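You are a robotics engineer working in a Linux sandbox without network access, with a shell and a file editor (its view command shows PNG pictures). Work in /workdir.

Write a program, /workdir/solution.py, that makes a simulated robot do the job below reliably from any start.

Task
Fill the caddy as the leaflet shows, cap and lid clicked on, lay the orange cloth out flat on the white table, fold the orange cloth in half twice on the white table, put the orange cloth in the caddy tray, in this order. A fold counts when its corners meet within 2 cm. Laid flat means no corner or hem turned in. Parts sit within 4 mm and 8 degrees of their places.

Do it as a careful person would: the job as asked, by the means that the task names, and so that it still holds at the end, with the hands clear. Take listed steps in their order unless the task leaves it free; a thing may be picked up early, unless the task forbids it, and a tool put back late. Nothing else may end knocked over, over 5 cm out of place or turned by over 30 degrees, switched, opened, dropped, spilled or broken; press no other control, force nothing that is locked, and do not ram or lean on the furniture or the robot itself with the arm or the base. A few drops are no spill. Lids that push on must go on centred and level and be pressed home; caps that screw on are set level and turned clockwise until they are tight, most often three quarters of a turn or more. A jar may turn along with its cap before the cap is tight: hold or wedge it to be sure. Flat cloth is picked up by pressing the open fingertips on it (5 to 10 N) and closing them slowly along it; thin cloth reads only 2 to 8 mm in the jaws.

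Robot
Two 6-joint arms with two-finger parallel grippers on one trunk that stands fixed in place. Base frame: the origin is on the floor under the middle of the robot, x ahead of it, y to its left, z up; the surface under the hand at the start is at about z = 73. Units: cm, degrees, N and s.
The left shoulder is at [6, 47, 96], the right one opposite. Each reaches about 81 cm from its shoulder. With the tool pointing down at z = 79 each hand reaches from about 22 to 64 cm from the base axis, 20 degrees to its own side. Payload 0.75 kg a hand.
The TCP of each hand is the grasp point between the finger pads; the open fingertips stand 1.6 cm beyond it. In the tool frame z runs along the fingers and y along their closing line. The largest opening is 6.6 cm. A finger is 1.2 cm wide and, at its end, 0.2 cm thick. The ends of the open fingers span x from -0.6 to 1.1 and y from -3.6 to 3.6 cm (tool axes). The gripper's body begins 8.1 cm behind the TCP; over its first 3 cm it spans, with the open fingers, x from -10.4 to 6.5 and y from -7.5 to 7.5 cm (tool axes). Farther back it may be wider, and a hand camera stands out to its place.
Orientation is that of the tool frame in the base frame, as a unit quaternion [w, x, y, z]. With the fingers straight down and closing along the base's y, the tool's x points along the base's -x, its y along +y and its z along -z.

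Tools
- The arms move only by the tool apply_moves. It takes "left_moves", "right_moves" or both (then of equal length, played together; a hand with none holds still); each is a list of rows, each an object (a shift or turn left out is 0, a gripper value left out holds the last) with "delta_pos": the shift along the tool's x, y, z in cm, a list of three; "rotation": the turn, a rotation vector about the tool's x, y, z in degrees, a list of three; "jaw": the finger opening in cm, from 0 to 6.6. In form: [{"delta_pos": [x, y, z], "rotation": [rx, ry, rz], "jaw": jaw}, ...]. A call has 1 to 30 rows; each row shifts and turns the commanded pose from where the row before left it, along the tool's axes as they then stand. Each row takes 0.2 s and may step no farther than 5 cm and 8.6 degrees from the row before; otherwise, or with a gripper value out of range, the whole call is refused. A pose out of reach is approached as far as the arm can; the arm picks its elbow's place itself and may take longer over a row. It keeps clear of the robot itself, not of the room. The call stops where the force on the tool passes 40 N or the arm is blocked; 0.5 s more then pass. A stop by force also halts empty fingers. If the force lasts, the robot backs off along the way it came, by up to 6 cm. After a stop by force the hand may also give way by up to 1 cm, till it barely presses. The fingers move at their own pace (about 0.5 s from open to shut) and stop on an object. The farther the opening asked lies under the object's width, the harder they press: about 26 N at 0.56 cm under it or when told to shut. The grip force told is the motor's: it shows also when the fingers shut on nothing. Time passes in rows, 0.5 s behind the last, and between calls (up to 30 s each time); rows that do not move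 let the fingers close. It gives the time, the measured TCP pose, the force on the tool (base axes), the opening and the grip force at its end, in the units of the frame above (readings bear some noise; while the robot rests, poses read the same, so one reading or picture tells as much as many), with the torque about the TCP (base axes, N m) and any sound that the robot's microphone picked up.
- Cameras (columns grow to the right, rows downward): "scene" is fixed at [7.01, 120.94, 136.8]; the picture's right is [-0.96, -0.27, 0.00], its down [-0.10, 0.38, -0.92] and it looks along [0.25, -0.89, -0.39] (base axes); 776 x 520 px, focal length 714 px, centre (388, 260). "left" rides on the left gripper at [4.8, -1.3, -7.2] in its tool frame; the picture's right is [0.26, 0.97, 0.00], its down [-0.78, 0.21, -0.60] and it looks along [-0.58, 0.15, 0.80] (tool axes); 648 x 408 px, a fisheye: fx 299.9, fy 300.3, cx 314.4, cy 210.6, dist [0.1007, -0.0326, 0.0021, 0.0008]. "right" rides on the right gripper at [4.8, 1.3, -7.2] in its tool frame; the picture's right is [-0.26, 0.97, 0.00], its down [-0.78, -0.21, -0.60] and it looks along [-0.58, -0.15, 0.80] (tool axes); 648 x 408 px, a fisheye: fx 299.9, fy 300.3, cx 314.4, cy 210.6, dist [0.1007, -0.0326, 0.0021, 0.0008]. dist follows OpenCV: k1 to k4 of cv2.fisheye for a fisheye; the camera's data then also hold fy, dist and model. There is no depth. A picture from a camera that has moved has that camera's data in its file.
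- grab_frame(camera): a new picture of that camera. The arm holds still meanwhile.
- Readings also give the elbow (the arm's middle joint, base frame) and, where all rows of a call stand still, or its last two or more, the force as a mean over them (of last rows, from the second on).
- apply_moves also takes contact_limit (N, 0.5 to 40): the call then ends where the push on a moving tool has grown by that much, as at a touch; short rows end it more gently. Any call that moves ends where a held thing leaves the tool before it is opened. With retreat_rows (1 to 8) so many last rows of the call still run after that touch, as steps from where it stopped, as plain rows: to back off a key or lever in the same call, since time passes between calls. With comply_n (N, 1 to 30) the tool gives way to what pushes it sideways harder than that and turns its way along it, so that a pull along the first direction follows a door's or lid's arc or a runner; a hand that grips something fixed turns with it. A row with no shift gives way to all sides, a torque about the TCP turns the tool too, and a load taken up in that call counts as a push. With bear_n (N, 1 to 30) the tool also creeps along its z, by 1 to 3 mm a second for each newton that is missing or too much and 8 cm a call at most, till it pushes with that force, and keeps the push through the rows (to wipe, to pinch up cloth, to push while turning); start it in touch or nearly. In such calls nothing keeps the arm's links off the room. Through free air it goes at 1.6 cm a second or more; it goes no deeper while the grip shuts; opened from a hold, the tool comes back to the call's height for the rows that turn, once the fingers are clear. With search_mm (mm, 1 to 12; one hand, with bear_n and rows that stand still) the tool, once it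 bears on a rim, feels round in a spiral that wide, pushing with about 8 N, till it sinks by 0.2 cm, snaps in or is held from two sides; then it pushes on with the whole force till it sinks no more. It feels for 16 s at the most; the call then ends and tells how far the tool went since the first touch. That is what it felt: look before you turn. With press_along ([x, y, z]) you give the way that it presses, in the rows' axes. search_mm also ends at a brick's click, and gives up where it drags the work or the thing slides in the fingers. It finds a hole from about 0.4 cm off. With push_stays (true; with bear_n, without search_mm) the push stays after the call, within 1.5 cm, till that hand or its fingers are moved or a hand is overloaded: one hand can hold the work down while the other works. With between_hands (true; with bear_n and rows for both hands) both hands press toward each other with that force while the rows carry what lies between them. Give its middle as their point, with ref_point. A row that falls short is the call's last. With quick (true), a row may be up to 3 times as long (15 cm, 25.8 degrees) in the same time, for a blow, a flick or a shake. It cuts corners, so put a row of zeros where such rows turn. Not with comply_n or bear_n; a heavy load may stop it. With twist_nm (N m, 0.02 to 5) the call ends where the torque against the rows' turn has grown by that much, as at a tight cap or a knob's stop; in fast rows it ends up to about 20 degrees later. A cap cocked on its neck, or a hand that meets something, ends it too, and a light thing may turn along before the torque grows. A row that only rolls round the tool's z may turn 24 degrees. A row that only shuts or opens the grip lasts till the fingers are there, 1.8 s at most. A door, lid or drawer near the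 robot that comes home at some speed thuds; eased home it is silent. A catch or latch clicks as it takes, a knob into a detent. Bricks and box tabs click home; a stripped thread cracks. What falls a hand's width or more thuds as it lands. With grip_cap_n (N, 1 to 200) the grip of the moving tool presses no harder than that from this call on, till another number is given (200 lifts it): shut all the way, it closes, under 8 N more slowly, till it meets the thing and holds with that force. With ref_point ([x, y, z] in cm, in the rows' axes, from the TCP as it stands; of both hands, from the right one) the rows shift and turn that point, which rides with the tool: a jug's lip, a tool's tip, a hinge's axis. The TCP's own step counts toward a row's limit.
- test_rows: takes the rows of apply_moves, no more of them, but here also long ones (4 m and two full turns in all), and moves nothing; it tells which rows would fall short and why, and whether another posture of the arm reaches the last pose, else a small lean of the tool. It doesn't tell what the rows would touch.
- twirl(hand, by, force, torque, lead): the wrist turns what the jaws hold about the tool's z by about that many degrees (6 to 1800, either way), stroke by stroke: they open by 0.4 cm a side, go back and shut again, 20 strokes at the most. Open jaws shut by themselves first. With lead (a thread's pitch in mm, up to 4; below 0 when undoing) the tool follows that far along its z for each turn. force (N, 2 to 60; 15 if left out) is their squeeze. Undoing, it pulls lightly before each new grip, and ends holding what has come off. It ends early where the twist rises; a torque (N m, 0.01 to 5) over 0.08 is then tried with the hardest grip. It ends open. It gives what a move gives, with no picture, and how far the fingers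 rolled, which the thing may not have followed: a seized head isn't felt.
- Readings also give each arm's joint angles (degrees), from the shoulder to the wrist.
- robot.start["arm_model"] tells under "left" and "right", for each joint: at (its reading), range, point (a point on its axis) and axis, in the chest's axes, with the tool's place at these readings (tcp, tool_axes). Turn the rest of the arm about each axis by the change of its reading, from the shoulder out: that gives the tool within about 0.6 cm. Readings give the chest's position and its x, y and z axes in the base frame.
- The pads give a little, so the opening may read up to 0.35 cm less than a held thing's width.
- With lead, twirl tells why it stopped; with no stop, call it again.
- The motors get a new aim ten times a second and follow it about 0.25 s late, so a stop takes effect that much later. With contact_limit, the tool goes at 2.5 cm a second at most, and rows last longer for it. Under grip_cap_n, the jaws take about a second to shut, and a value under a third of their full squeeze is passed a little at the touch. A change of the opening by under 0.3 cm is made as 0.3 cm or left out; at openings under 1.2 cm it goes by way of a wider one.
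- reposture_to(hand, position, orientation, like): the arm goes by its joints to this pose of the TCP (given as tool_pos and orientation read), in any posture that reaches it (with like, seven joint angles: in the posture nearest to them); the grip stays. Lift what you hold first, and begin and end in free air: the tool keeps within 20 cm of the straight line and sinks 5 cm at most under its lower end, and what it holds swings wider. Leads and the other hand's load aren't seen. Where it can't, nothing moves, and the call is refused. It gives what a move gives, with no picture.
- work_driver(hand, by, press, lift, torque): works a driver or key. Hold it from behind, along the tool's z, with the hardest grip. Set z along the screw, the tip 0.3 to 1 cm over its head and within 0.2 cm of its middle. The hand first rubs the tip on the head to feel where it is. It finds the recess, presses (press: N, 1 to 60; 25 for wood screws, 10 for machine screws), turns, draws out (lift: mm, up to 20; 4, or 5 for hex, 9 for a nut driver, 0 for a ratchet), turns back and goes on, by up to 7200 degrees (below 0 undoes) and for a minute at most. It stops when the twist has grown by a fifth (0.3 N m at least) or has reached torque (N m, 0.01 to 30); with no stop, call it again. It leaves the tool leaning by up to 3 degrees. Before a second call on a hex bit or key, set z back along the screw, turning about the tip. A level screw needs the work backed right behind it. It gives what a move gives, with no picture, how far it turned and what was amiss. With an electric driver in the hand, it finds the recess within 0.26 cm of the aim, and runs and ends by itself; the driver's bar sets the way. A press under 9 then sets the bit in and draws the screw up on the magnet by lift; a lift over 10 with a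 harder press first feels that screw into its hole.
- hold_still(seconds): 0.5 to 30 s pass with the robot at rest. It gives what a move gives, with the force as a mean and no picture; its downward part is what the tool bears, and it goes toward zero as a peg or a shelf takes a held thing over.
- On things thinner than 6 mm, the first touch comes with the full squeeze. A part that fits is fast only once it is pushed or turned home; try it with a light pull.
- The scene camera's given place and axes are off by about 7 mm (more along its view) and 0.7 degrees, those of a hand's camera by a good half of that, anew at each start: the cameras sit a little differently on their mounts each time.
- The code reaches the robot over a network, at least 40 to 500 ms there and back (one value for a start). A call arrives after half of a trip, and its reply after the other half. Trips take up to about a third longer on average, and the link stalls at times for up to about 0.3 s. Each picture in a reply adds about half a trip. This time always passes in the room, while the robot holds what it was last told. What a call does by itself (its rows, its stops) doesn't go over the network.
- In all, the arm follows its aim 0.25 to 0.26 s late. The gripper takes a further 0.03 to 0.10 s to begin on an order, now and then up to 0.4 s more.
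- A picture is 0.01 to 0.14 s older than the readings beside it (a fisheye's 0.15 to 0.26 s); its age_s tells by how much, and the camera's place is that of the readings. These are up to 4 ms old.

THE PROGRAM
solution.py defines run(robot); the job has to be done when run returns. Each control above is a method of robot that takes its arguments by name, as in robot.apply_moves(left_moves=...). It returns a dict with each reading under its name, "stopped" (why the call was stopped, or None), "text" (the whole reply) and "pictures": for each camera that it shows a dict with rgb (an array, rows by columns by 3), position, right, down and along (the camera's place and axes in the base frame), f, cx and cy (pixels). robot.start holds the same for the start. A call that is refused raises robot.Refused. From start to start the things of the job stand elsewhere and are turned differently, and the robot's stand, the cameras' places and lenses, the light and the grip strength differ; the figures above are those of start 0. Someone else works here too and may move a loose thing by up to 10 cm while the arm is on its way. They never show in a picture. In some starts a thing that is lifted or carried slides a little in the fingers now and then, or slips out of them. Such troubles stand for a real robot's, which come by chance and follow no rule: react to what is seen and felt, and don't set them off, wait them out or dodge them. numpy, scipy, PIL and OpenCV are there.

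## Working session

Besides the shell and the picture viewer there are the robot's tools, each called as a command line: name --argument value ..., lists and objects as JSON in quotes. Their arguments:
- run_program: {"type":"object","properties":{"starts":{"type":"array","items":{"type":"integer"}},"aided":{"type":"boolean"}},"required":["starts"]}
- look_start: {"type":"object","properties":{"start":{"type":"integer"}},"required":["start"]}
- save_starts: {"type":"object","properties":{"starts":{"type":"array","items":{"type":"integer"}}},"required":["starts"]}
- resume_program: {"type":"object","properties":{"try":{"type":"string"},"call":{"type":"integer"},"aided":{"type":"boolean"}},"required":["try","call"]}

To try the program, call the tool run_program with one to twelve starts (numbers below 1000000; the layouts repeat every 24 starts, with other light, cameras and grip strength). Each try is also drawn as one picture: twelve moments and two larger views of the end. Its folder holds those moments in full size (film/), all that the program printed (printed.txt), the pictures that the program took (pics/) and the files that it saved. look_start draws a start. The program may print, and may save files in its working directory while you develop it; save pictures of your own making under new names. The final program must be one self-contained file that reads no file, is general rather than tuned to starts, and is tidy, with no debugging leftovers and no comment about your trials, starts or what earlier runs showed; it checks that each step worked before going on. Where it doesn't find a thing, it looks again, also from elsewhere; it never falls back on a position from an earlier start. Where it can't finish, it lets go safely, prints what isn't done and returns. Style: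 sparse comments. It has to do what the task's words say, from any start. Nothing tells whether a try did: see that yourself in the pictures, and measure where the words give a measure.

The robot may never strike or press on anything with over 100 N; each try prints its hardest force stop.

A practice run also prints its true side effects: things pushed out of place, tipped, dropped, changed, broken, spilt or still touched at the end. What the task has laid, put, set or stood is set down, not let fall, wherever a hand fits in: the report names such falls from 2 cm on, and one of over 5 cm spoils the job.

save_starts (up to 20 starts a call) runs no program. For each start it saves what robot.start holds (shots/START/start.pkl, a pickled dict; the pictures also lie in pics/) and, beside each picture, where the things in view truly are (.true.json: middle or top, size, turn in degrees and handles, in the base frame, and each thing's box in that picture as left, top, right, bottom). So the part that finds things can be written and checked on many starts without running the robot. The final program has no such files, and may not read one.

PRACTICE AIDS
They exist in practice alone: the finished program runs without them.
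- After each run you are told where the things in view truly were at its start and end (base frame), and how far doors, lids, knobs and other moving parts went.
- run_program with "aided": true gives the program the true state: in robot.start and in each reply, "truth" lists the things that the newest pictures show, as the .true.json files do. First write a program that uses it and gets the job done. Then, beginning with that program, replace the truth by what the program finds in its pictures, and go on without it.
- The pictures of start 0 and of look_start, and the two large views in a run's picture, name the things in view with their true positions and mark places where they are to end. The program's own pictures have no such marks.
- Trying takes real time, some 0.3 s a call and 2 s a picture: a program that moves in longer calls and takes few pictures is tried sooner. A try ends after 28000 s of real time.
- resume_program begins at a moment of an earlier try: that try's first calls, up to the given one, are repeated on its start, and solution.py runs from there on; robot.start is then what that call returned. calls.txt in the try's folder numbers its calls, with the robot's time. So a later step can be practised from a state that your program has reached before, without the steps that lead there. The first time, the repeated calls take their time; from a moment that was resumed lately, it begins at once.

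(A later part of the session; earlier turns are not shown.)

```bash
cd /workdir && cat src/f_sheet.py src/e_cell.py
```

```text
# ---------------------------------------------------------------- the cloth as seen from above

SIDE = 27.0


def across(v):
    return vec(-v[1], v[0])


def angle_between(a, b):
    return abs(wrap(heading(a) - heading(b)))


def line_through(points):
    middle = points.mean(0)
    along = np.linalg.svd(points - middle, full_matrices=False)[2][0]
    return middle, along * np.sign(along @ (points[-1] - points[0]))


def in_order(corners):
    """Near right, near left, far right and far left corner."""
    corners = corners[np.argsort(corners[:, 0])]
    return [p for pair in (corners[:2], corners[2:]) for p in pair[np.argsort(pair[:, 1])]]


def box_of(sheet):
    return in_order(cv2.boxPoints(cv2.minAreaRect(np.float32(sheet.outline))).astype(float))


class Corner:
    """A convex corner of an outline. Its sides lead ahead and back along the outline and stay straight for runs."""

    def __init__(self, outline, index):
        self.index, self.sides, self.runs, middles = index, [], [], []
        for way in (1, -1):
            points = outline[(index + way * np.arange(len(outline) // 2)) % len(outline)]
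            end = 14
            for _ in range(4):
                middle, along = line_through(points[3:min(max(end - 3, 14), 40)])
                end = 3 + int(np.argmax(np.r_[np.abs((points[3:] - middle) @ across(along)) > 0.7, True]))
            middles.append(middle)
            self.sides.append(along)
            self.runs.append(norm(points[end - 1] - points[0]))
        self.angle = angle_between(*self.sides)
        self.p = outline[index]
        meet = middles[0] + self.sides[0] * np.linalg.lstsq(np.column_stack(self.sides), middles[1] - middles[0], None)[0][0]
        self.blunt = norm(meet - self.p)
        if self.blunt < 1.2:
            self.p = meet
        self.trueness = math.exp(-((self.angle - 88) / 18) ** 2 - (self.blunt / 1.2) ** 2) * min(1, min(self.runs) / 6)


class Sheet:
    """The cloth's outline. Each later group of views overrides the earlier ones where it sees."""
    CELL, STEP, LOW = 0.2, 0.25, vec(18, -62)

    def __init__(self, *groups, level=TABLE + 0.15):
        grid = self.LOW + self.CELL * np.moveaxis(np.indices((290, 580)), 0, -1)
        points = np.dstack([grid, np.full(grid.shape[:2], level)])
        shown = np.full(grid.shape[:2], np.nan, np.float32)
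        for views in groups:
            least = np.fmin.reduce([self.cloth_in(view, points) for view in views])
            shown = np.where(np.isnan(least), shown, least)
        self.groups, self.level, unseen = groups, level, np.isnan(shown)
        self.unclear = ndimage.binary_dilation(unseen, iterations=3).view(np.uint8)
        labels, n = ndimage.label(cv2.morphologyEx((shown > 0.42).view(np.uint8), cv2.MORPH_OPEN, np.ones((3, 3), np.uint8)))
        sizes = np.bincount(labels.ravel(), minlength=2)[1:]
        self.found = sizes.max() * self.CELL ** 2 > 12
        self.corners, self.whole = [], False
        if not self.found:
            return
        self.mask = ndimage.binary_fill_holes(labels == 1 + sizes.argmax())
        self.mask |= (shown > 0.42) & ndimage.binary_dilation(self.mask, iterations=3)
        self.whole = not (ndimage.binary_dilation(self.mask, iterations=2) & ~self.mask & unseen).any()
        self.area = self.mask.sum() * self.CELL ** 2
        self.middle = grid[self.mask].mean(0)
        self.inside = np.float32(self.CELL * np.where(self.mask, ndimage.distance_transform_edt(self.mask) - 0.5,
                                                      0.5 - ndimage.distance_transform_edt(~self.mask)))
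        contours = cv2.findContours(self.mask.view(np.uint8), cv2.RETR_EXTERNAL, cv2.CHAIN_APPROX_NONE)[0]
        ring = self.LOW + self.CELL * ndimage.gaussian_filter1d(max(contours, key=len)[:, 0, ::-1] * 1.0, 1, 0, mode='wrap')
        if cv2.contourArea(np.float32(ring), True) < 0:
            ring = ring[::-1]
        ring = np.vstack([ring, ring[:1]])
        along = np.r_[0, np.cumsum(np.linalg.norm(np.diff(ring, axis=0), axis=1))]
        self.outline = np.column_stack([np.interp(np.arange(0, along[-1], self.STEP), along, c) for c in ring.T])
        ahead, back = np.roll(self.outline, -9, 0) - self.outline, self.outline - np.roll(self.outline, 9, 0)
        bend = wrap(np.degrees(np.arctan2(ahead[:, 1], ahead[:, 0]) - np.arctan2(back[:, 1], back[:, 0])))
        peaks = (bend > 28) & (bend == ndimage.maximum_filter1d(bend, 15, mode='wrap'))
        self.corners = [Corner(self.outline, k) for k in np.flatnonzero(peaks)]

    @staticmethod
    def cloth_in(view, points):
        """How orange each point looks; not a number where something dark or the picture's edge hides it."""
        hue, saturation, value = np.moveaxis(view.hsv, -1, 0)
        orange = saturation * np.clip(2 - np.abs(wrap(hue - COLOURS['orange'][0])) / 9, 0, 1)
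        dark = cv2.dilate(((value < 0.42) & (saturation < 0.3)).view(np.uint8), np.ones((5, 5), np.uint8)) > 0
        px = view.pixels(points)
        hidden = (sample(dark.view(np.uint8), px, cv2.INTER_NEAREST) > 0) | ~view.sees(px)
        return np.where(hidden, np.nan, sample(np.float32(orange), px))

    def value_at(self, image, points):
        return sample(image, ((np.asarray(points) - self.LOW) / self.CELL)[..., ::-1])

    def depth(self, points):
        """How far points lie inside the outline."""
        return self.value_at(self.inside, points)

    def creased(self, corner, inward):
        """How far inside the outline the last view still shows an edge or a roll, on the way in from a corner."""
        view = self.groups[-1][-1]
        ahead, aside = np.mgrid[-1:10.5:0.1, -2:2:0.1]
        points = corner + ahead[..., None] * inward + aside[..., None] * across(inward)
        px = view.pixels(np.dstack([points, np.full(ahead.shape, self.level)]))
        slope = 10 * ndimage.gaussian_gradient_magnitude(np.log(sample(view.rgb[..., 0], px) + 5), 1.5)
        depth = np.minimum(self.depth(points), (ahead - np.abs(aside)) / 1.414 + 0.5)
        inside = (depth > 0.4) & ndimage.binary_erosion(view.sees(px), iterations=5)
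        depths = np.sort(depth[inside & (slope > max(0.3, 4 * np.median(slope[inside]) if inside.any() else 0))])
        return depths[-15] if len(depths) > 25 else 0.0

    def between(self, a, b):
        """The outline from one corner ahead to another."""
        return np.roll(self.outline, -a.index, 0)[:(b.index - a.index) % len(self.outline) + 1]

    def edge_from(self, points, way):
        """How far it is from points on the cloth to its edge, going one way; None if that is not in plain view."""
        steps = np.arange(0, 7, 0.05)
        ends = steps[np.argmax(self.depth(points[:, None] + steps[:, None] * way) < 0, 1)]
        ends = ends[(ends > 0) & (self.value_at(self.unclear, points + ends[:, None] * way) == 0)]
        return np.median(ends) if len(ends) > 2 else None

    def corner_near(self, p, within):
        near = [c for c in self.corners if norm(c.p - p) < within and not self.value_at(self.unclear, self.outline[c.index])]
        return min(near, key=lambda c: norm(c.p - p) + abs(c.angle - 88) / 30, default=None)

    def quad(self):
        """The four corners that span most of the cloth, anticlockwise, and how far the outline strays from them."""
        if len(self.corners) < 4:
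            return None, 99.0
        best = max(itertools.combinations(self.corners, 4), key=lambda cs: cv2.contourArea(np.float32([c.p for c in cs])))
        stray = max(np.abs((self.between(a, b) - a.p) @ across(unit(b.p - a.p))).max()
                    for a, b in zip(best, best[1:] + best[:1]))
        return np.array([c.p for c in best]), stray


# ---------------------------------------------------------------- the work place

BENCH = (16.5, 83.0)  # front edge and top of the robot's own stand


class Cell(Rig):
    """The arms, and the caddy by which their readings are corrected."""

    def __init__(self, robot):
        super().__init__(robot)
        self.caddy, self.parts, self.fixtures = None, make_parts(), []
        self.views = [arm.placed(View(robot.start['pictures'][arm.side])) for arm in self.arms]

    def home(self, arm):
        return pose(arm.shoulder + vec(25, -3 * arm.sign, 4), 0)

    def park(self, *arms):
        ways = {arm: [raised(arm.aim, max(0, 92 - arm.aim[2])), self.home(arm)]
                for arm in arms if norm(arm.aim - self.home(arm)) > 3}
        if ways:
            self.go(ways, step=4.8)

    def look_from(self, arm, q, jaw=6.6):
        """A picture from high up, with the other arm out of the way."""
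        self.park(*[other for other in self.arms if other is not arm and abs(other.now[1] - q[1]) < 45])
        arm.fly(raised(arm.aim, max(0, 92 - arm.aim[2])), arm.eased(q), jaw=jaw)
        return arm.look()

    def facing(self, arm, p, target):
        """A pose at p that has the target in the open part of the picture."""
        yaw = arm.azimuth(p) + np.clip(wrap(heading(target - p) - arm.azimuth(p)), -150, 150)
        lean = math.degrees(math.atan2(norm((target - p)[:2]) + 4.8, p[2] + 7.2 - target[2])) - 20
        return pose(p, yaw, np.clip(lean, -15, 45) * toward(yaw))

    def adjust(self, views):
        """Fits the caddy's place and the offsets of all joints to views that were each placed by the caddy."""
        caddy, rows = self.caddy, views[0].grey.shape[0]
        usual = [np.linalg.inv(arm.levers(arm.shoulder + vec(42, 0, -8), attitude(0))) for arm in self.arms]

        def place(x):
            caddy.origin, caddy.R = at(x, TABLE), turn([0, 0, x[2]])
            errors = x[3:].reshape(-1, 6)
            for arm, to_joints, error in zip(self.arms, usual, errors):
                arm.offsets = to_joints @ error
            for view, error in zip(views, errors[2:]):
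                view.arm.reckon(view, error)

        def edges(x):
            place(x)
            kept, signs = zip(*map(caddy.edges_seen, views))

            def image(x):
                place(x)
                return np.concatenate([view.pixels(caddy.world(caddy.pairs[keep])) + (0, k * rows)
                                       for k, (view, keep) in enumerate(zip(views, kept))])

            return np.concatenate(signs), image

        x = np.r_[caddy.origin[:2], caddy.yaw, np.zeros(12), np.ravel([view.arm.error_in(view) for view in views])]
        prior = np.r_[x[:3], 0 * x[3:]], np.r_[9, 9, 20, ([0.2] * 3 + [2] * 3) * 2, ([0.1] * 3 + [0.15] * 3) * len(views)]
        x, share, _ = fit_edges(np.vstack([view.grey for view in views]), edges, x, prior, (3, 5, 4, 3, 2, 2), 5)
        place(x)
        self.fit_note = share, x
        return share > 0.7 and np.abs(x[15:]).max() < 0.6

    def sight(self, view, used):
        """Adds a view to those that the calibration rests on, if it shows the caddy."""
        caddy = self.caddy or Caddy.guess(view)
        share, count = caddy.locate(view.arm.reckon(view), 1.5 if used and view.arm is self.left else 3, 3.5, 8)
        if share > 0.65 and count > 80:
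            self.caddy = caddy
            used.append(view)
            return self.adjust(used)
        return False

    def calibrate(self):
        for y in (-25, -40, -12):
            self.caddy, used = None, []
            if y != -25 or not self.sight(self.views[1], used):
                self.views.append(self.look_from(self.right, pose(vec(32, y, 108), 0)))
                if not self.sight(self.views[-1], used):
                    continue
            middle, good = self.caddy.world([2, 0, 0]), []
            for arm, p in ((self.right, middle + vec(-17, -11, 31)), (self.right, middle + vec(-8, 0, 21)),
                           (self.right, middle + vec(-17, 19, 29)), (self.left, vec(30, max(middle[1] + 22, -8), 102))):
                self.views.append(self.look_from(arm, self.facing(arm, p, middle)))
                good.append(self.sight(self.views[-1], used))
            if good[-1] and len(used) > 3:
                for view in self.views:
                    view.arm.reckon(view)
                return
        raise Trouble('the cameras could not be set by the caddy')

    def set_caddy(self, caddy):
        self.caddy = caddy
        for part in self.parts:
            if part.placed:
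                part.base = caddy.place_of(part, part.seat)

    def find_caddy(self, arm, hold=None):
        """Looks for the caddy from high up, wherever it stands now."""
        middle = self.caddy.world([2, 0, 0])
        for offset in ((-15, 0, 31), (-15, 12, 33), (-15, -12, 33)):
            view = self.look_from(arm, self.facing(arm, middle + offset, middle), None if hold else 6.6)
            if hold:
                hold.part.hide(view, *hold.world())
            seen = Caddy.guess(view).seen_in(view, 3, 2.5, 8)
            if seen and seen.share > 0.55:
                return self.set_caddy(Caddy(seen.origin, seen.yaw))
        raise Trouble('the caddy was not found')

    def free_table(self, views):
        """Front, back, right and left bound of the bare table beside the caddy. What lies beyond is kept clear of."""
        right = self.caddy.world([(x, Caddy.HALF, 0) for x in (-Caddy.HALF, Caddy.END)])[:, 1].max()
        xs, ys = np.arange(19, 80, 0.25), np.arange(right + 2, 45, 0.5)
        grid = np.dstack([*np.meshgrid(xs, ys, indexing='ij'), np.full((len(xs), len(ys)), TABLE)])
        steps, green, printed = [], False, False
        for view in views:
            px = view.pixels(grid)
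            hue, saturation, value = np.moveaxis(sample(view.hsv, px, cv2.INTER_NEAREST), -1, 0)
            seen = ndimage.binary_erosion(view.sees(px), iterations=3, border_value=1)
            plain = seen & ~ndimage.binary_dilation(saturation > 0.3, iterations=6)
            shade = np.log(sample(view.rgb, px) + 10)
            steps.append(np.where(plain, np.abs(np.roll(shade, 2, 0) - np.roll(shade, -2, 0)).max(-1), np.nan))
            green = green | seen & (np.abs(hue - 75) < 30) & (saturation > 0.3)
            printed = printed | plain & (value < 0.7 * ndimage.maximum_filter(value, (7, 1)))
        step = np.ma.median(np.ma.masked_invalid(np.hstack(steps)[3:80]), 1).filled(0)
        lines = (step == ndimage.maximum_filter1d(step, 9)) & (step >= 0.5 * (step.max() + np.median(step)))
        self.room_note = step
        front = xs[3:80][lines].max() + 1.2
        back = grid[printed & (grid[..., 0] > front + 36), 0].min(initial=80) - 3
        labels, _ = ndimage.label(ndimage.binary_opening(green, iterations=2) & (grid[..., 0] < back) & (grid[..., 0] > front))
        large = (labels > 0) & (np.bincount(labels.ravel())[labels] > 200) & (grid[..., 1] > right + 20)
        left = grid[large, 1].min(initial=45)
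        self.fixtures += [(back + 1 + z / 2, y, TABLE + z, 1) for y in np.arange(right - 20, 40, 2) for z in range(0, 27, 2)]
        self.fixtures += [(x, left + 2 + z / 2, TABLE + z, 2) for x in np.arange(front + 12, back, 2) for z in range(0, 8, 2)]
        return front, back, right, left

    def obstacles(self, but=None):
        """What a hand may run into, as balls."""
        caddy, edge = self.caddy, Caddy.HALF - 0.2
        balls = [(BENCH[0] - 2, y, BENCH[1] - 2, 4.5) for y in range(-60, 60, 2)]
        balls += [(*caddy.world([*p, 1.7]), 0.5) for u in np.linspace(-edge, edge, 20) for e in (-edge, edge)
                  for p in ((u, e), (e, u))]
        balls += [(*caddy.world([x + r * math.cos(a), y + r * math.sin(a), top - 0.4]), 0.4)
                  for x, y, _, r, top in Caddy.SOCKETS.values() for a in np.arange(0, 6.2, 0.5)]
        balls += [ball for part in self.parts if part is not but and part.base is not None for ball in part.balls()]
        return np.array(balls + self.fixtures)
```

```bash
cd /workdir && cat src/d_arm.py; cat exp/common.py exp/clothlog.py exp/n1.py exp/g1.py
```

```text
# ---------------------------------------------------------------- the arms

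def raised(q, by):
    return q + vec(0, 0, by, 0, 0, 0)


def tip_of(q):
    return q[:3] + axes(q) @ PAD


def tip_pose(p, yaw, tilt=(0, 0)):
    return pose(p - attitude(yaw, tilt) @ PAD, yaw, tilt)


def clearance(q, gap, balls):
    """Least distance from the hand at a pose to balls (x, y, z, radius), or to each of several sets of them."""
    x, y, z = np.moveaxis((balls[..., :3] - q[:3]) @ axes(q), -1, 0)
    y, back = np.abs(y), np.clip(PAD[2] - z, 0, 7)

    def box(x0, x1, y0, y1, end):
        return np.linalg.norm([np.maximum(np.maximum(x0 - x, x - x1), 0), np.maximum(np.maximum(y0 - y, y - y1), 0),
                               np.maximum(z - end, 0)], axis=0)

    fingers = box(-0.16 - 0.4 * back, 0.83 + 0.31 * back, gap / 2, gap / 2 + 0.25 + 0.41 * back, PAD[2])
    body = [box(-3.5, 3.5, 0, 7.5, -8), box(-10.4, 0, 0, 3.2, -8), box(-12, 0, 0, 3.2, -9), box(0, 6.5, 0, 3.2, -6.3)]
    return (np.minimum.reduce([fingers, *body]) - balls[..., 3]).min(-1)


def sunk(balls, *depths):
    """Balls as a hand meets them from several heights."""
    return np.vstack([balls - (0, 0, depth, 0) for depth in depths])


def hand_balls(q):
    balls = np.array([(0, 0, -1, 2.8), (0, 0, -5.5, 4), (0, 5, -10, 3), (0, -5, -10, 3), (-8.8, 0, -11.8, 3.3),
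                      (4, 0, -9, 2.8), (0, 0, -12, 4.5), (0, 0, -19, 4.5)])
    return np.column_stack([q[:3] + balls[:, :3] @ axes(q).T, balls[:, 3]])


def parted(poses, room):
    """The poses of both hands, leaned apart about their fingertips as far as is needed to leave room between them."""
    if len(poses) < 2:
        return poses
    a, b = poses.values()
    inward = unit((b - a)[:2])
    for lean in range(0, 32, 2):
        pair = [tip_pose(tip_of(q), q[3], q[4:] + way * lean * inward) for q, way in ((a, 1), (b, -1))]
        if clearance(pair[0], 1, hand_balls(pair[1])) > room:
            break
    return dict(zip(poses, pair))


class Arm:
    """One arm. Poses are true ones: the readings, corrected for the offsets of the joints."""
    PLAY = vec(0.28, 0.8, 0.4, 0.22, 0.17, 0.4)  # degrees by which friction lets each joint trail its command
    SAG = vec(0, -0.4, 0, 0, 0, 0)

    def __init__(self, rig, side):
        self.rig, self.side, self.sign = rig, side, 1 if side == 'left' else -1
        self.shoulder = vec(*rig.robot.start['arm_model'][side]['point'][1]) + rig.robot.start['chest position']
        self.mount = Mount(side)
        self.offsets, self.sag = np.zeros(6), self.SAG
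        self.read(rig.robot.start)
        self.sync()

    def read(self, reply):
        w, x, y, z = reply[self.side + '_orientation']
        self.reading = vec(*reply[self.side + '_tool_pos']), Rotation.from_quat([x, y, z, w]).as_matrix()
        self.gap, self.force = reply[self.side + '_finger_gap'], vec(*reply[self.side + '_force'])

    def sync(self):
        self.command = self.reading

    def bound_drift(self):
        """In free air the command lies no farther from the reading than load and friction can hold the arm."""
        lag = self.joints_to(*self.command)
        excess = self.levers(*self.reading) @ (lag - np.clip(lag, self.SAG - self.PLAY - 0.9, self.SAG + self.PLAY + 0.9))
        self.command = self.command[0] - excess[:3], turn(-excess[3:]) @ self.command[1]
        self.sag = np.clip(np.clip(self.SAG, lag - self.PLAY, lag + self.PLAY), -1.1, 1.1)

    def links(self, p, R):
        """Wrist and elbow from the shoulder, and the axes of the six joints, with the tool at a pose."""
        wrist = p - HAND * R[:, 2] - self.shoulder
        out, side = unit(wrist[:2]), unit(vec(-wrist[1], wrist[0], 0))
        bent = math.degrees(math.acos(min(1.0, norm(wrist) / (UPPER_ARM + FOREARM))))
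        r, z = UPPER_ARM * toward(heading((norm(wrist[:2]), wrist[2])) + bent)
        forearm = unit(wrist - at(r * out, z))
        return wrist, at(r * out, z), np.array([UP, side, side, forearm, unit(np.cross(forearm, R[:, 2])), R[:, 2]])

    def levers(self, p, R):
        """The shift and the turn of the tool for a degree of each joint."""
        wrist, elbow, joints = self.links(p, R)
        arms = p - self.shoulder - np.array([0 * wrist, 0 * wrist, elbow, wrist, wrist, wrist])
        return np.hstack([np.radians(np.cross(joints, arms)), joints]).T

    def true(self, p, R):
        error = self.levers(p, R) @ self.offsets
        return p + error[:3], turn(error[3:]) @ R

    def told(self, q, rounds=3):
        """What the robot reads when the hand is truly at a pose."""
        goal = p, R = q[:3], axes(q)
        for _ in range(rounds):
            error = self.levers(p, R) @ self.offsets
            p, R = goal[0] - error[:3], turn(-error[3:]) @ goal[1]
        return p, R

    def as_pose(self, p, R):
        yaw, tilt = angles_of(R)
        return pose(p, self.yaw_at(p, yaw), tilt)

    @property
    def now(self):
        return self.as_pose(*self.true(*self.reading))

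    @property
    def aim(self):
        return self.as_pose(*self.true(*self.command))

    @property
    def tip(self):
        return tip_of(self.now)

    def azimuth(self, p):
        return heading(p[:2] - self.shoulder[:2])

    def yaw_at(self, p, yaw):
        return self.azimuth(p) + wrap(yaw - self.azimuth(p))

    def spare(self, q):
        """By about how many cm a pose lies within reach and within the wrist's ranges."""
        p, R = self.told(q, 1)
        wrist, _, (_, side, _, forearm, hinge, along) = self.links(p, R)
        bend, roll = (math.degrees(math.acos(np.clip(c, -1, 1))) for c in (forearm @ along, hinge @ side))
        yaw = q[3] - self.azimuth(q)
        spin = yaw + wrap(heading((hinge @ R[:, 1], -hinge @ R[:, 0])) - yaw)
        r, z = norm(wrist[:2]), wrist[2]
        outer = UPPER_ARM + FOREARM - norm(wrist)
        if heading((r, z)) < LOWEST_RISE and r > UPPER_ARM:
            outer = FOREARM - norm(vec(r, z) - UPPER_ARM * toward(LOWEST_RISE))
        return min(outer, norm(wrist) - 16, (bend - 15) / 5, (124 - bend) / 3, (140 - roll) / 8, (172 - abs(spin)) / 5)

    def eased(self, q, spare=1.0, most=70):
        """The pose, leaned outward about the fingertips as far as is needed to reach it."""
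        tip, best = tip_of(q), (self.spare(q), q)
        for lean in np.arange(1.5, min(most, 38 + 3 * (tip[2] - TABLE)) - norm(q[4:]), 1.5):
            if best[0] >= spare:
                break
            leaned = tip_pose(tip, q[3], q[4:] + lean * toward(self.azimuth(tip)))
            best = max(best, (self.spare(leaned), leaned), key=lambda option: option[0])
        return best[1]

    def tip_at(self, p, yaw=None, tilt=(0, 0)):
        return self.eased(tip_pose(p, self.azimuth(p) if yaw is None else self.yaw_at(p, yaw), tilt))

    def viewing(self, target, height, yaw, tilt=(0, 0)):
        """A pose that shows the target just short of the gap between the fingers, the camera so far above it."""
        R = attitude(yaw, tilt)
        ray = R @ self.mount.R @ vec(0, -0.25, 1)
        return pose(target + ray * height / ray[2] - R @ self.mount.p, yaw, tilt)

    def rows(self, poses, jaw=None):
        rows = []
        for q in poses:
            (p0, R0), (p, R) = self.command, self.told(q)
            shift, spin = capped((p - p0) @ R0, 4.98), capped(turn_of(R0.T @ R), 8.55)
            row = {'delta_pos': shift.tolist(), 'rotation': spin.tolist()}
            rows.append(row if jaw is None else dict(row, jaw=float(jaw)))
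            self.command = p0 + R0 @ shift, R0 @ turn(spin)
        return rows

    def go(self, *way, **options):
        return self.rig.go({self: way}, **options)

    def fly(self, *way, **options):
        """A long move through free air; by the joints if the wrist cannot follow the straight way."""
        stopped = self.go(*way, step=4.8, rest=1, **options)
        if stopped == 'out of reach':
            p, R = self.told(raised(way[-1], max(0, TABLE + 22 - way[-1][2])))
            try:
                self.read(self.rig.robot.reposture_to(hand=self.side, position=p.tolist(), like=[0, 20, 0, 80, 0, 80, 0],
                                                      orientation=np.roll(Rotation.from_matrix(R).as_quat(), 1).tolist()))
            except self.rig.robot.Refused:
                return stopped
            self.sync()
            stopped = self.go(way[-1], rest=1, **options)
        self.bound_drift()
        return stopped

    def joints_to(self, p, R):
        return np.linalg.solve(self.levers(*self.reading), np.r_[p - self.reading[0], turn_of(R @ self.reading[1].T)])

    def led(self, q):
        """The way to a near pose, each joint given the lead that its friction and its load take up."""
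        wanted = self.joints_to(*self.told(q))
        lead = self.levers(*self.reading) @ (self.sag + self.PLAY * np.clip(wanted / 0.1, -1, 1))
        return [self.as_pose(end[:3] + lead[:3], turn(lead[3:]) @ axes(end)) for end in (self.now, q)]

    def learn_sag(self, before):
        moved, lag = -self.joints_to(*before), self.joints_to(*self.command)
        sag = self.sag + np.where(np.abs(moved) > 0.3, 0.6, 0) * (lag - self.PLAY * np.sign(moved) - self.sag)
        self.sag = np.clip(np.clip(sag, lag - self.PLAY, lag + self.PLAY), -1.1, 1.1)

    def creep(self, q, step=0.4, free=True):
        return self.rig.creep({self: q}, step, free)

    def settle(self, q, within, tries=3):
        for _ in range(tries):
            self.creep(q, max(0.3, norm(q[:3] - self.now[:3]) / 4))
            miss = tip_of(q) - self.tip
            if norm(miss[:2]) < within and abs(miss[2]) < 0.25:
                return

    def note_settle(self, *a):
        pass

    def jaw(self, opening, **options):
        return self.go(self.aim, jaw=opening, **options)

    def press(self, force, rest, **options):
        return self.rig.press({self: [{}] * rest}, force, **options)

    def unload(self):
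        """Ends a push: the stop at a touch makes the robot take the measured pose as its command."""
        self.rig.play({self: [{'delta_pos': (-0.3 * UP @ self.command[1]).tolist()}] * 8}, contact_limit=0.5)
        self.sync()

    def look(self):
        return self.placed(View(self.rig.robot.grab_frame(camera=self.side)['pictures'][self.side]))

    def placed(self, view):
        if self.mount.share < 0.85 and self.gap > 6:
            self.mount.measure(view, self.gap)
        view.arm, view.reading, view.whole = self, self.reading, view.clear
        view.clear = view.clear & ~self.mount.fingers(view, self.gap)
        return self.reckon(view)

    def reckon(self, view, error=np.zeros(6)):
        """Sets a view's pose by the readings that it was taken at."""
        p, R = self.true(*view.reading)
        R = turn(error[3:]) @ R
        view.R, view.p = R @ self.mount.R, p + error[:3] + R @ self.mount.p
        return view

    def error_in(self, view):
        """By how much the readings miss a view that was placed by the caddy."""
        R = view.R @ self.mount.R.T
        return np.r_[view.p - R @ self.mount.p - view.reading[0], turn_of(R @ view.reading[1].T)]


def in_steps(paths, cm, degrees):
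    fine = {arm: path[:1] for arm, path in paths.items()}
    for goals in list(zip(*paths.values()))[1:]:
        spans = [goal - fine[arm][-1] for arm, goal in zip(paths, goals)]
        n = max(1, *(math.ceil(max(norm(s[:3]) / cm, norm(s[3:]) / degrees)) for s in spans))
        for arm, span in zip(paths, spans):
            fine[arm] += [fine[arm][-1] + span * k / n for k in range(1, n + 1)]
    return fine


class Rig:
    def __init__(self, robot):
        self.robot = robot
        self.left, self.right = Arm(self, 'left'), Arm(self, 'right')
        self.arms = (self.left, self.right)
        self.heard, self.clicked = '', False

    def go(self, ways, step=4.0, jaw=None, rest=0, **options):
        """Moves hands through equally many poses, in time with each other. Gives why it stopped, or None."""
        paths = in_steps({arm: [arm.aim, *way] for arm, way in ways.items()}, step, 7.0)
        steps = [parted(dict(zip(paths, poses)), 0) for poses in list(zip(*paths.values()))[1:]]
        paths = in_steps({arm: [arm.aim] + [arm.eased(poses[arm], 0.5) for poses in steps] for arm in ways}, 4.9, 8.2)
        jaws = jaw if isinstance(jaw, dict) else dict.fromkeys(ways, jaw)
        return self.play({arm: arm.rows(path[1:] + [path[-1]] * rest, jaws[arm]) for arm, path in paths.items()}, **options)

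    def press(self, rows, force, **options):
        """Plays rows while the hands bear down with a force."""
        along = unit(sum(-axes(arm.aim)[2] for arm in rows))
        stopped = self.play(rows, bear_n=force, press_along=along.tolist(), **options)
        for arm in () if stopped else rows:
            p, R = arm.command
            arm.command = p + R @ along * ((arm.reading[0] - p) @ R @ along + 0.2 + force / 15), R
        return stopped

    def creep(self, goals, step, free=True):
        """A short, slow and exact move. free: nothing is touched on the way."""
        before = {arm: arm.reading for arm in goals}
        stopped = self.go({arm: arm.led(q) for arm, q in goals.items()}, step=step)
        for arm, q in goals.items():
            if free and not stopped:
                arm.learn_sag(before[arm])
            arm.note_settle(tip_of(q) - arm.tip)
        return stopped

    def play(self, rows, **options):
        self.heard = ''
        for k in range(0, max(map(len, rows.values())), 30):
            reply = self.robot.apply_moves(**{arm.side + '_moves': r[k:k + 30] for arm, r in rows.items()}, **options)
            self.heard += reply['text']
            self.clicked |= any(word in str(reply.get('heard')) for word in ('snap', 'click'))
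            stopped = reply['stopped'] or ('out of reach' if 'out of reach' in reply['text'] else None)
            for arm in self.arms:
                arm.read(reply)
                if arm in rows and stopped:
                    arm.sync()
            if stopped:
                return stopped
        return None

import pickle, time, os


class Logged:
    def __init__(self, robot):
        self._r = robot; self.start = robot.start; self.Refused = robot.Refused
        self._f = open('log.pkl', 'wb'); self.n = 0; self.t0 = time.time(); self.last = robot.start; self.truth = {}
        self._dump('start', {}, robot.start)
    def _dump(self, name, kw, r):
        r = dict(r)
        for t in r.get('truth') or []: self.truth[t['name']] = t
        if r.get('pictures'):
            r['pictures'] = {c: dict(p, rgb=None) for c, p in r['pictures'].items()}
        pickle.dump((self.n, name, kw, r, time.time() - self.t0), self._f); self._f.flush()
    def __getattr__(self, name):
        fn = getattr(self._r, name)
        def call(**kw):
            r = fn(**kw); self.n += 1; self.last = r
            self._dump(name, kw, r)
            if r.get('stopped') or 'out of reach' in r['text']: note(self.n, 'STOP', (r.get('stopped') or '')[:90] or [l for l in r['text'].split(chr(10)) if 'out of reach' in l][0][:120])
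            return r
        return call

np.set_printoptions(precision=2, suppress=True, linewidth=170)
START = int(os.getcwd().split('start')[-1]) if 'start' in os.getcwd() else -1
_notes = open('notes.txt', 'w')
def note(*a):
    print(*[round(float(x), 2) if isinstance(x, (float, np.floating)) else x for x in a], file=_notes, flush=True)


def cloth(robot):
    t = robot.truth['orange cloth']
    return np.array(t['own_corners']), t


def spread_of(robot):
    C = cloth(robot)[0]; return np.array(sorted(norm(C[i] - C[j]) for i in range(4) for j in range(i))).round(1)


def dump_state(c, **more):
    st = dict(arms={a.side: {k: v for k, v in vars(a).items() if k not in ('rig', 'mount')} for a in c.arms},
              mounts={a.side: vars(a.mount) for a in c.arms}, caddy=vars(c.caddy), truth=c.robot.truth, n=c.robot.n,
              parts=[(p.base, p.placed, p.foot, p.hidden) for p in c.parts],
              cell={k: v for k, v in vars(c).items() if k not in ('robot', 'left', 'right', 'arms', 'caddy', 'parts', 'views')}, **more)
    pickle.dump(st, open('state%03d.pkl' % c.robot.n, 'wb'))


def restore(robot, path):
    st = pickle.load(open(path, 'rb'))
    c = object.__new__(Cell); c.robot = robot; vars(c).update(st['cell']); c.views = []
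    for side in ('left', 'right'):
        a = object.__new__(Arm); vars(a).update(st['arms'][side]); a.rig = c
        a.mount = object.__new__(Mount); vars(a.mount).update(st['mounts'][side])
        setattr(c, side, a)
    c.arms = (c.left, c.right); c.caddy = Caddy(); vars(c.caddy).update(st['caddy']); c.parts = make_parts()
    for p, s in zip(c.parts, st['parts']): p.base, p.placed, p.foot, p.hidden = s
    for k, t in st['truth'].items(): robot.truth.setdefault(k, t)
    robot.n = st['n']
    return c, st


def clear_parts(c):
    o = c.caddy.origin; last = None
    for n in ['screen spray', 'putty tin', 'spray cap', 'putty lid']:
        t = c.robot.truth.get(n)
        if t is None or t['centre'][1] < o[1] + 9.5: continue
        p = vec(*t['centre']); z = 77 if n == 'screen spray' else 73.2
        arm = c.right if p[1] < 0 else c.left
        if last not in (None, arm): c.park(last)
        last = arm
        q = arm.tip_at(at(p, z)); arm.go(raised(q, 14), raised(q, 3), q, jaw=6.6, step=4.8); arm.jaw(0, rest=1)
        g = arm.tip_at(vec(o[0] - 24.5, p[1], z + 14), None)
        arm.go(raised(q, 12), g, step=4.8); arm.jaw(6.6)

def plan_pic(v, x=(20, 66), y=(-32, 36), cell=0.16):
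    g = np.stack(np.meshgrid(np.arange(x[1], x[0], -cell), np.arange(y[1], y[0], -cell), indexing='ij'), -1)
    px = v.pixels(np.dstack([g, np.full(g.shape[:2], 73.2)]))
    im = sample(v.rgb / v.white * 215, px); ok = v.sees(px)
    return np.clip(im, 0, 255)[:, :, ::-1], ok, lambda p: tuple(int(round(a)) for a in ((y[1] - p[1]) / cell, (x[1] - p[0]) / cell))


class Enough(Exception): pass


class Watched(Folding):
    k = 0; im = None; LIMIT = 99; CAP = 1e9; PICS = False
    def save(self):
        if self.im is not None: cv2.imwrite('s%02d.png' % self.k, self.im)
    def dump(self):
        dump_state(self.cell, work={k: v for k, v in vars(self).items() if k not in ('cell', 'left', 'right', 'views', 'im', 'f')})
    def survey(self):
        S = super().survey(); robot = self.cell.robot
        y = round(S.middle[1])
        a, oa, f = plan_pic(self.views[-1][0], y=(y - 23, y + 23))
        self.im = np.ascontiguousarray(a.astype(np.uint8)); self.f = f; self.k += 1
        txt = ''; q, stray = S.quad()
        if self.k == 1: note('ROOM', self.front, self.right_end, self.left_end)
        shape = '' if q is None else 'sides %s diag %s stray %.1f' % (np.linalg.norm(q - np.roll(q, 1, 0), axis=1).round(1), np.linalg.norm(q - np.roll(q, 2, 0), axis=1)[:2].round(1), stray)
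        if 'orange cloth' in robot.truth:
            C, t = cloth(robot); txt = '%.2f' % t['lies_open']
            for i, p in enumerate(C): cv2.circle(self.im, f(p), 3, [(255, 0, 0), (255, 255, 0), (255, 0, 255), (255, 255, 255)][i], -1 if p[2] < 73.22 else 1)
            note(robot.n, 'SURVEY', self.k, 'area', S.area / 729, 'open', txt, C.round(1).ravel(), spread_of(robot), shape if S.area > 0.8 * 729 else '', 't', round(time.time() - robot.t0))
        else: note(robot.n, 'SURVEY', self.k, 'area', S.area / 729, shape)
        for c in S.corners: cv2.circle(self.im, f(c.p), 1, (0, 200, 0), -1)
        cv2.putText(self.im, '%d/%d a%.2f %s' % (START, self.k, S.area / 729, txt), (4, 14), 0, .5, (0, 0, 255), 1)
        self.save(); self.dump(); pickle.dump(S, open('sheet%02d.pkl' % self.k, 'wb')) if False else None
        if (self.k > self.LIMIT or time.time() - robot.t0 > self.CAP) and not getattr(self, 'folding', 0) and not self.is_flat(S) or time.time() - robot.t0 > self.CAP + 900: raise Enough()
        return S
    def note_grasp(self, g, attempt):
        arm = g.arm; s = g.stance; line = toward(s.q[3] + 90) * s.opening / 2; t = arm.tip[:2]
        note(self.cell.robot.n, ' ', type(g).__name__, arm.side[0], attempt, 'corner', g.corner.round(1), 'off', (arm.tip - tip_of(s.q)).round(1), 'yaw', round(s.q[3]), 'skew', s.skew, 'pitch', s.pitch,
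             'op', s.opening, *(('depth', g.depth, 'inset', g.inset, 'level', g.level, 'margin', g.margin_note) if isinstance(g, Hem) else ()), 'GAP', arm.gap)
        col = ((0, 0, 0) if isinstance(g, Pinch) else (200, 0, 0)) if arm.gap > 0.07 else (0, 0, 255)
        cv2.line(self.im, self.f(t + line), self.f(t - line), col, 2); cv2.putText(self.im, '%.2f' % arm.gap, self.f(t + (1.5, 2)), 0, .35, col, 1); self.save()
    def note_step(self, label, *a):
        c = self.cell; shown = label.split()[0] in self.PICS if self.PICS else False
        if shown: min(c.arms, key=lambda x: (x.gap > 2, x.sign)).look()
        fresh = (shown or label.startswith('landed') or label.startswith('land ') or label.startswith('trail')) and 'orange cloth' in c.robot.truth
        note(c.robot.n, '  ', label, *a, *['%s %s %.2f' % (x.side[0].upper(), x.tip.round(1), x.gap) for x in c.arms if x.gap < 2], '|', ' '.join(str(p) for p in cloth(c.robot)[0]) if fresh else '')
    def lay_flat(self, ready):
        self.folding = 0; r = super().lay_flat(ready); self.folding = 1
        return r
    def shake_out(self, sheet):
        note('  SHAKE'); return super().shake_out(sheet)


import json
def variant():
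    L = json.load(open('/workdir/tmp/variants.json')); v = L.pop(0); json.dump(L, open('/workdir/tmp/variants.json', 'w')); return v


def run(robot):
    robot = Logged(robot)
    import traceback
    try:
        V = variant(); note('VARIANT', V)
        c, st = restore(robot, '/workdir/runs/042_start110/state250.pkl')
        for a in c.arms: a.read(robot.start) if a.side + '_tool_pos' in robot.start else None
        w = Watched(c); vars(w).update(st['work']); vars(w).update(V); w.CAP = 1e9; w.k = 0; w.im = np.zeros((9, 9, 3), np.uint8); w.f = lambda p: (0, 0)
        w.PICS = ('down', 'released'); w.folding = 1
        w.slide(c.left, w.middle, w.strip_place() + (0.5, 0.5), -75, 118)
        ok = w.second_fold(); note('RESULT', ok)
        if V.get('stow'): note('STOW', w.put_away())
        else: w.folded(w.survey(), 13.5)
        note('END', c.caddy.local(cloth(robot)[0]).ravel(), spread_of(robot), round(time.time() - robot.t0))
    except Exception:
        note(traceback.format_exc())


def run(robot):
    robot = Logged(robot)
    import traceback
    try:
        c = Cell(robot)
        c.calibrate()
        sh, x = c.fit_note
        note('caddy', c.caddy.origin[:2], c.caddy.yaw, sh, x[3:15].round(1), np.abs(x[15:]).max())
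        try:
            Filling(c).fill(); note(robot.n, 'FILLED', round(time.time() - robot.t0))
        except Exception:
            note(traceback.format_exc()); c.right.jaw(6.6); c.park(*c.arms)
        w = Watched(c); w.CAP = 2700; w.PICS = ('down', 'released')
        w.finish()
        note('END', c.caddy.local(cloth(robot)[0]).ravel(), spread_of(robot), round(time.time() - robot.t0))
    except Exception:
        note(traceback.format_exc())
```

```bash
cd /workdir && cat runs/055_start110/notes.txt | cut -c1-200; ls runs/055_start110/pics | head -50
```

```text
VARIANT {'stow': 1}
254    slide0 [38.6  1.6 73. ] [-75.    3.3 -12.1] | 
256    slide1 [35.9  7.4 73.1] [43.7 10.5  6.3] | 
ROOM 24.7 -15.18 45.0
263 SURVEY 1 area 0.52 open 0.50 [30.6 21.5 73.2 23.7 -4.3 73.3 24.2 -5.2 73.6 29.9 21.1 73.3] [ 0.8  1.1 26.1 26.7 26.9 27.5]  t 89
263    box 28.21 x 13.69 fill 0.973 | 
267    slide0 [33.5  6.7 73. ] [-12.2  12.4  -2.6] | 
269    slide1 [35.8  6.4 73.1] [12.  12.8  0.7] | 
272 SURVEY 2 area 0.52 open 0.50 [30.7 21.4 73.2 25.2 -4.4 73.3 25.7 -5.2 73.5 29.8 21.  73.3] [ 1.   1.  25.8 26.4 26.5 27.1]  t 141
272    box 28.43 x 13.69 fill 0.966 | 
275    landed l 0 [25.  -5.5] True creased 0.74 | [30.7 21.4 73.2] [25.2 -4.4 73.3] [25.7 -5.2 73.5] [29.8 21.  73.3]
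282   Hem l 0 corner [24.9 -5.3] off [ 0.2  1.3 -0.2] yaw -9 skew 0 pitch 0 op 5.4 depth 3.87 inset 3.96 level -0.21 margin 0.95 GAP 0.28
284    land low 0.0 2.16 L [29.8  1.6 75.1] 0.22 | [30.8 21.4 73.2] [26.4  2.6 78. ] [28.2 -0.3 76.2] [30.  21.  73.3]
286    land l [29.6 21.2] L [31.3  9.9 79.6] 0.22 | [30.9 21.6 73.2] [27.6 11.  82.2] [29.7  8.  80.7] [30.  21.1 73.3]
287    over [array([32.2, 13.7, 79.4])] L [31.8 13.4 79.1] 0.22 | 
288    land l [29.6 20.9] L [31.8 13.4 79.1] 0.22 | [30.9 21.7 73.1] [28.3 15.8 81.3] [29.7 12.1 80.4] [30.  21.1 73.3]
289    over [array([32.5, 15.2, 77.9])] L [32.4 14.9 77.4] 0.22 | 
293    down [array([32.5, 15.3, 74.2])] L [32.7 15.  74.2] 0.22 | [30.9 21.8 73.2] [30.2 19.2 75.9] [30.1 14.5 75.7] [30.  21.1 73.3]
295    released | [30.8 24.2 73.2] [29.3 22.5 74.5] [30.2 22.  74.5] [29.9 23.5 73.2]
295    FOLD2 True | 
297    landed l 0 [29.6 20.9] False creased 5.87 | [30.8 24.2 73.2] [29.3 22.5 74.5] [30.2 22.  74.5] [29.9 23.5 73.2]
300    wipe0 [33.5 15.5] 0 0 L [36.4 12.4 73. ] 0.52 | 
305    wipe0 [31.6 18.2] 0 0 L [34.  15.3 73. ] 0.46 | 
310    wipe0 [29.6 20.9] 0 0 L [32.3 17.9 73. ] 0.55 | 
314    landed l 1 [30.8 22.4] True creased 1.74 | [31.5 23.2 73.1] [29.6 21.7 73.8] [29.8 21.8 73.8] [30.5 22.5 73.1]
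317    wipe0 [30.8 22.4] 0 0 L [34.3 20.7 73. ] 0.53 | 
321    landed l 2 [31.2 22.4] True creased 1.77 | [31.8 23.1 73.1] [29.9 21.5 73.8] [30.  21.5 73.9] [30.8 22.4 73.2]
324    wipe0 [31.2 22.4] 0 0 L [32.5 18.7 73. ] 0.53 | 
328    landed l 3 [31.3 21.8] True creased 1.84 | [32.  22.4 73.1] [30.1 20.9 73.8] [30.1 20.9 73.9] [31.  21.7 73.2]
330    landed l 0 [44.  18.8] True creased 1.06 | [32.  22.4 73.1] [30.1 20.9 73.8] [30.1 20.9 73.9] [31.  21.7 73.2]
RESULT True
332 SURVEY 3 area 0.28 open 0.27 [32.  22.4 73.1 30.1 20.9 73.8 30.1 20.9 73.9 31.  21.7 73.2] [0.1 1.2 1.3 1.4 2.5 2.5]  t 498
332    box 14.60 x 14.36 fill 0.964 | 
336    slide0 [36.2 14.8 73.2] [ 0.9 12.7  0.4] | 
338    slide1 [35.5  1.7 73.2] [ 0.5 13.6 -1.1] | 
341 SURVEY 4 area 0.27 open 0.27 [29.9  9.4 73.1 28.   7.7 73.7 28.1  7.7 73.8 28.9  8.6 73.2] [0.1 1.3 1.3 1.4 2.6 2.6]  t 559
341    box 14.53 x 14.35 fill 0.961 | 
Traceback (most recent call last):
  File "solution.py", line 2345, in run
    if V.get('stow'): note('STOW', w.put_away())
                                   ~~~~~~~~~~^^
  File "solution.py", line 1871, in put_away
    self.stow(hem, norm(loose - corner))
    ~~~~~~~~~^^^^^^^^^^^^^^^^^^^^^^^^^^^
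TypeError: 'int' object is not callable

290_right.json
290_right.png
299_right.json
299_right.png
300_left.json
300_left.png
303_right.json
303_right.png
304_left.json
304_left.png
313_right.json
313_right.png
317_left.json
317_left.png
319_left.json
319_left.png
323_left.json
323_left.png
326_left.json
326_left.png
328_left.json
328_left.png
330_left.json
330_left.png
335_left.json
335_left.png
337_right.json
337_right.png
340_left.json
340_left.png
358_left.json
358_left.png
365_left.json
365_left.png
373_left.json
373_left.png
375_left.json
375_left.png
377_right.json
377_right.png
387_right.json
387_right.png
```

```bash
cd /workdir && cat tmp/mr.py | head -40; python tmp/mr.py 3 0.8 - 055_start110:284,286,288,293,295,297 && echo ok
```

```text
import sys; sys.path.insert(0,'/workdir/tmp')
from dev import *
# usage: mr.py cols scale crop|- run:n,lo-hi  (pictures by logged call number)
cols,sc,crop=int(sys.argv[1]),float(sys.argv[2]),sys.argv[3]; ims=[]
for a in sys.argv[4:]:
    run,ns=a.split(':'); d='runs/'+run
    G=[e for e in log(d) if e[1]=='grab_frame']
    files=sorted([f for f in glob.glob(d+'/pics/*.png') if not os.path.basename(f).startswith('000')],key=lambda f:int(os.path.basename(f).split('_')[0]))
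    files=files[len(files)-len(G):]; calls=[e[0] for e in G]
    for n in ns.split(','):
        if '-' in n: lo,hi=map(int,n.split('-')); ks=[k for k,c in enumerate(calls) if lo<=c<=hi]
        else: ks=[int(np.argmin([abs(c-int(n)) for c in calls]))]
        for k in ks:
            im=cv2.imread(files[k])
            if 'scene' in files[k]: im=cv2.resize(im[100:406,150:636],(648,408))
            if crop!='-':
                x0,y0,x1,y1=map(int,crop.split(',')); im=im[y0:y1,x0:x1]
            im=np.ascontiguousarray(np.clip((im/255.)**0.85*262,0,255).astype(np.uint8)); cv2.putText(im,run.split('start')[-1]+':'+str(calls[k])+files[k].split('_')[-1][0],(5,20),0,.7,(0,160,0),2); ims.append(im)
mont(ims,'tmp/m.png',cols,sc)
ok
```

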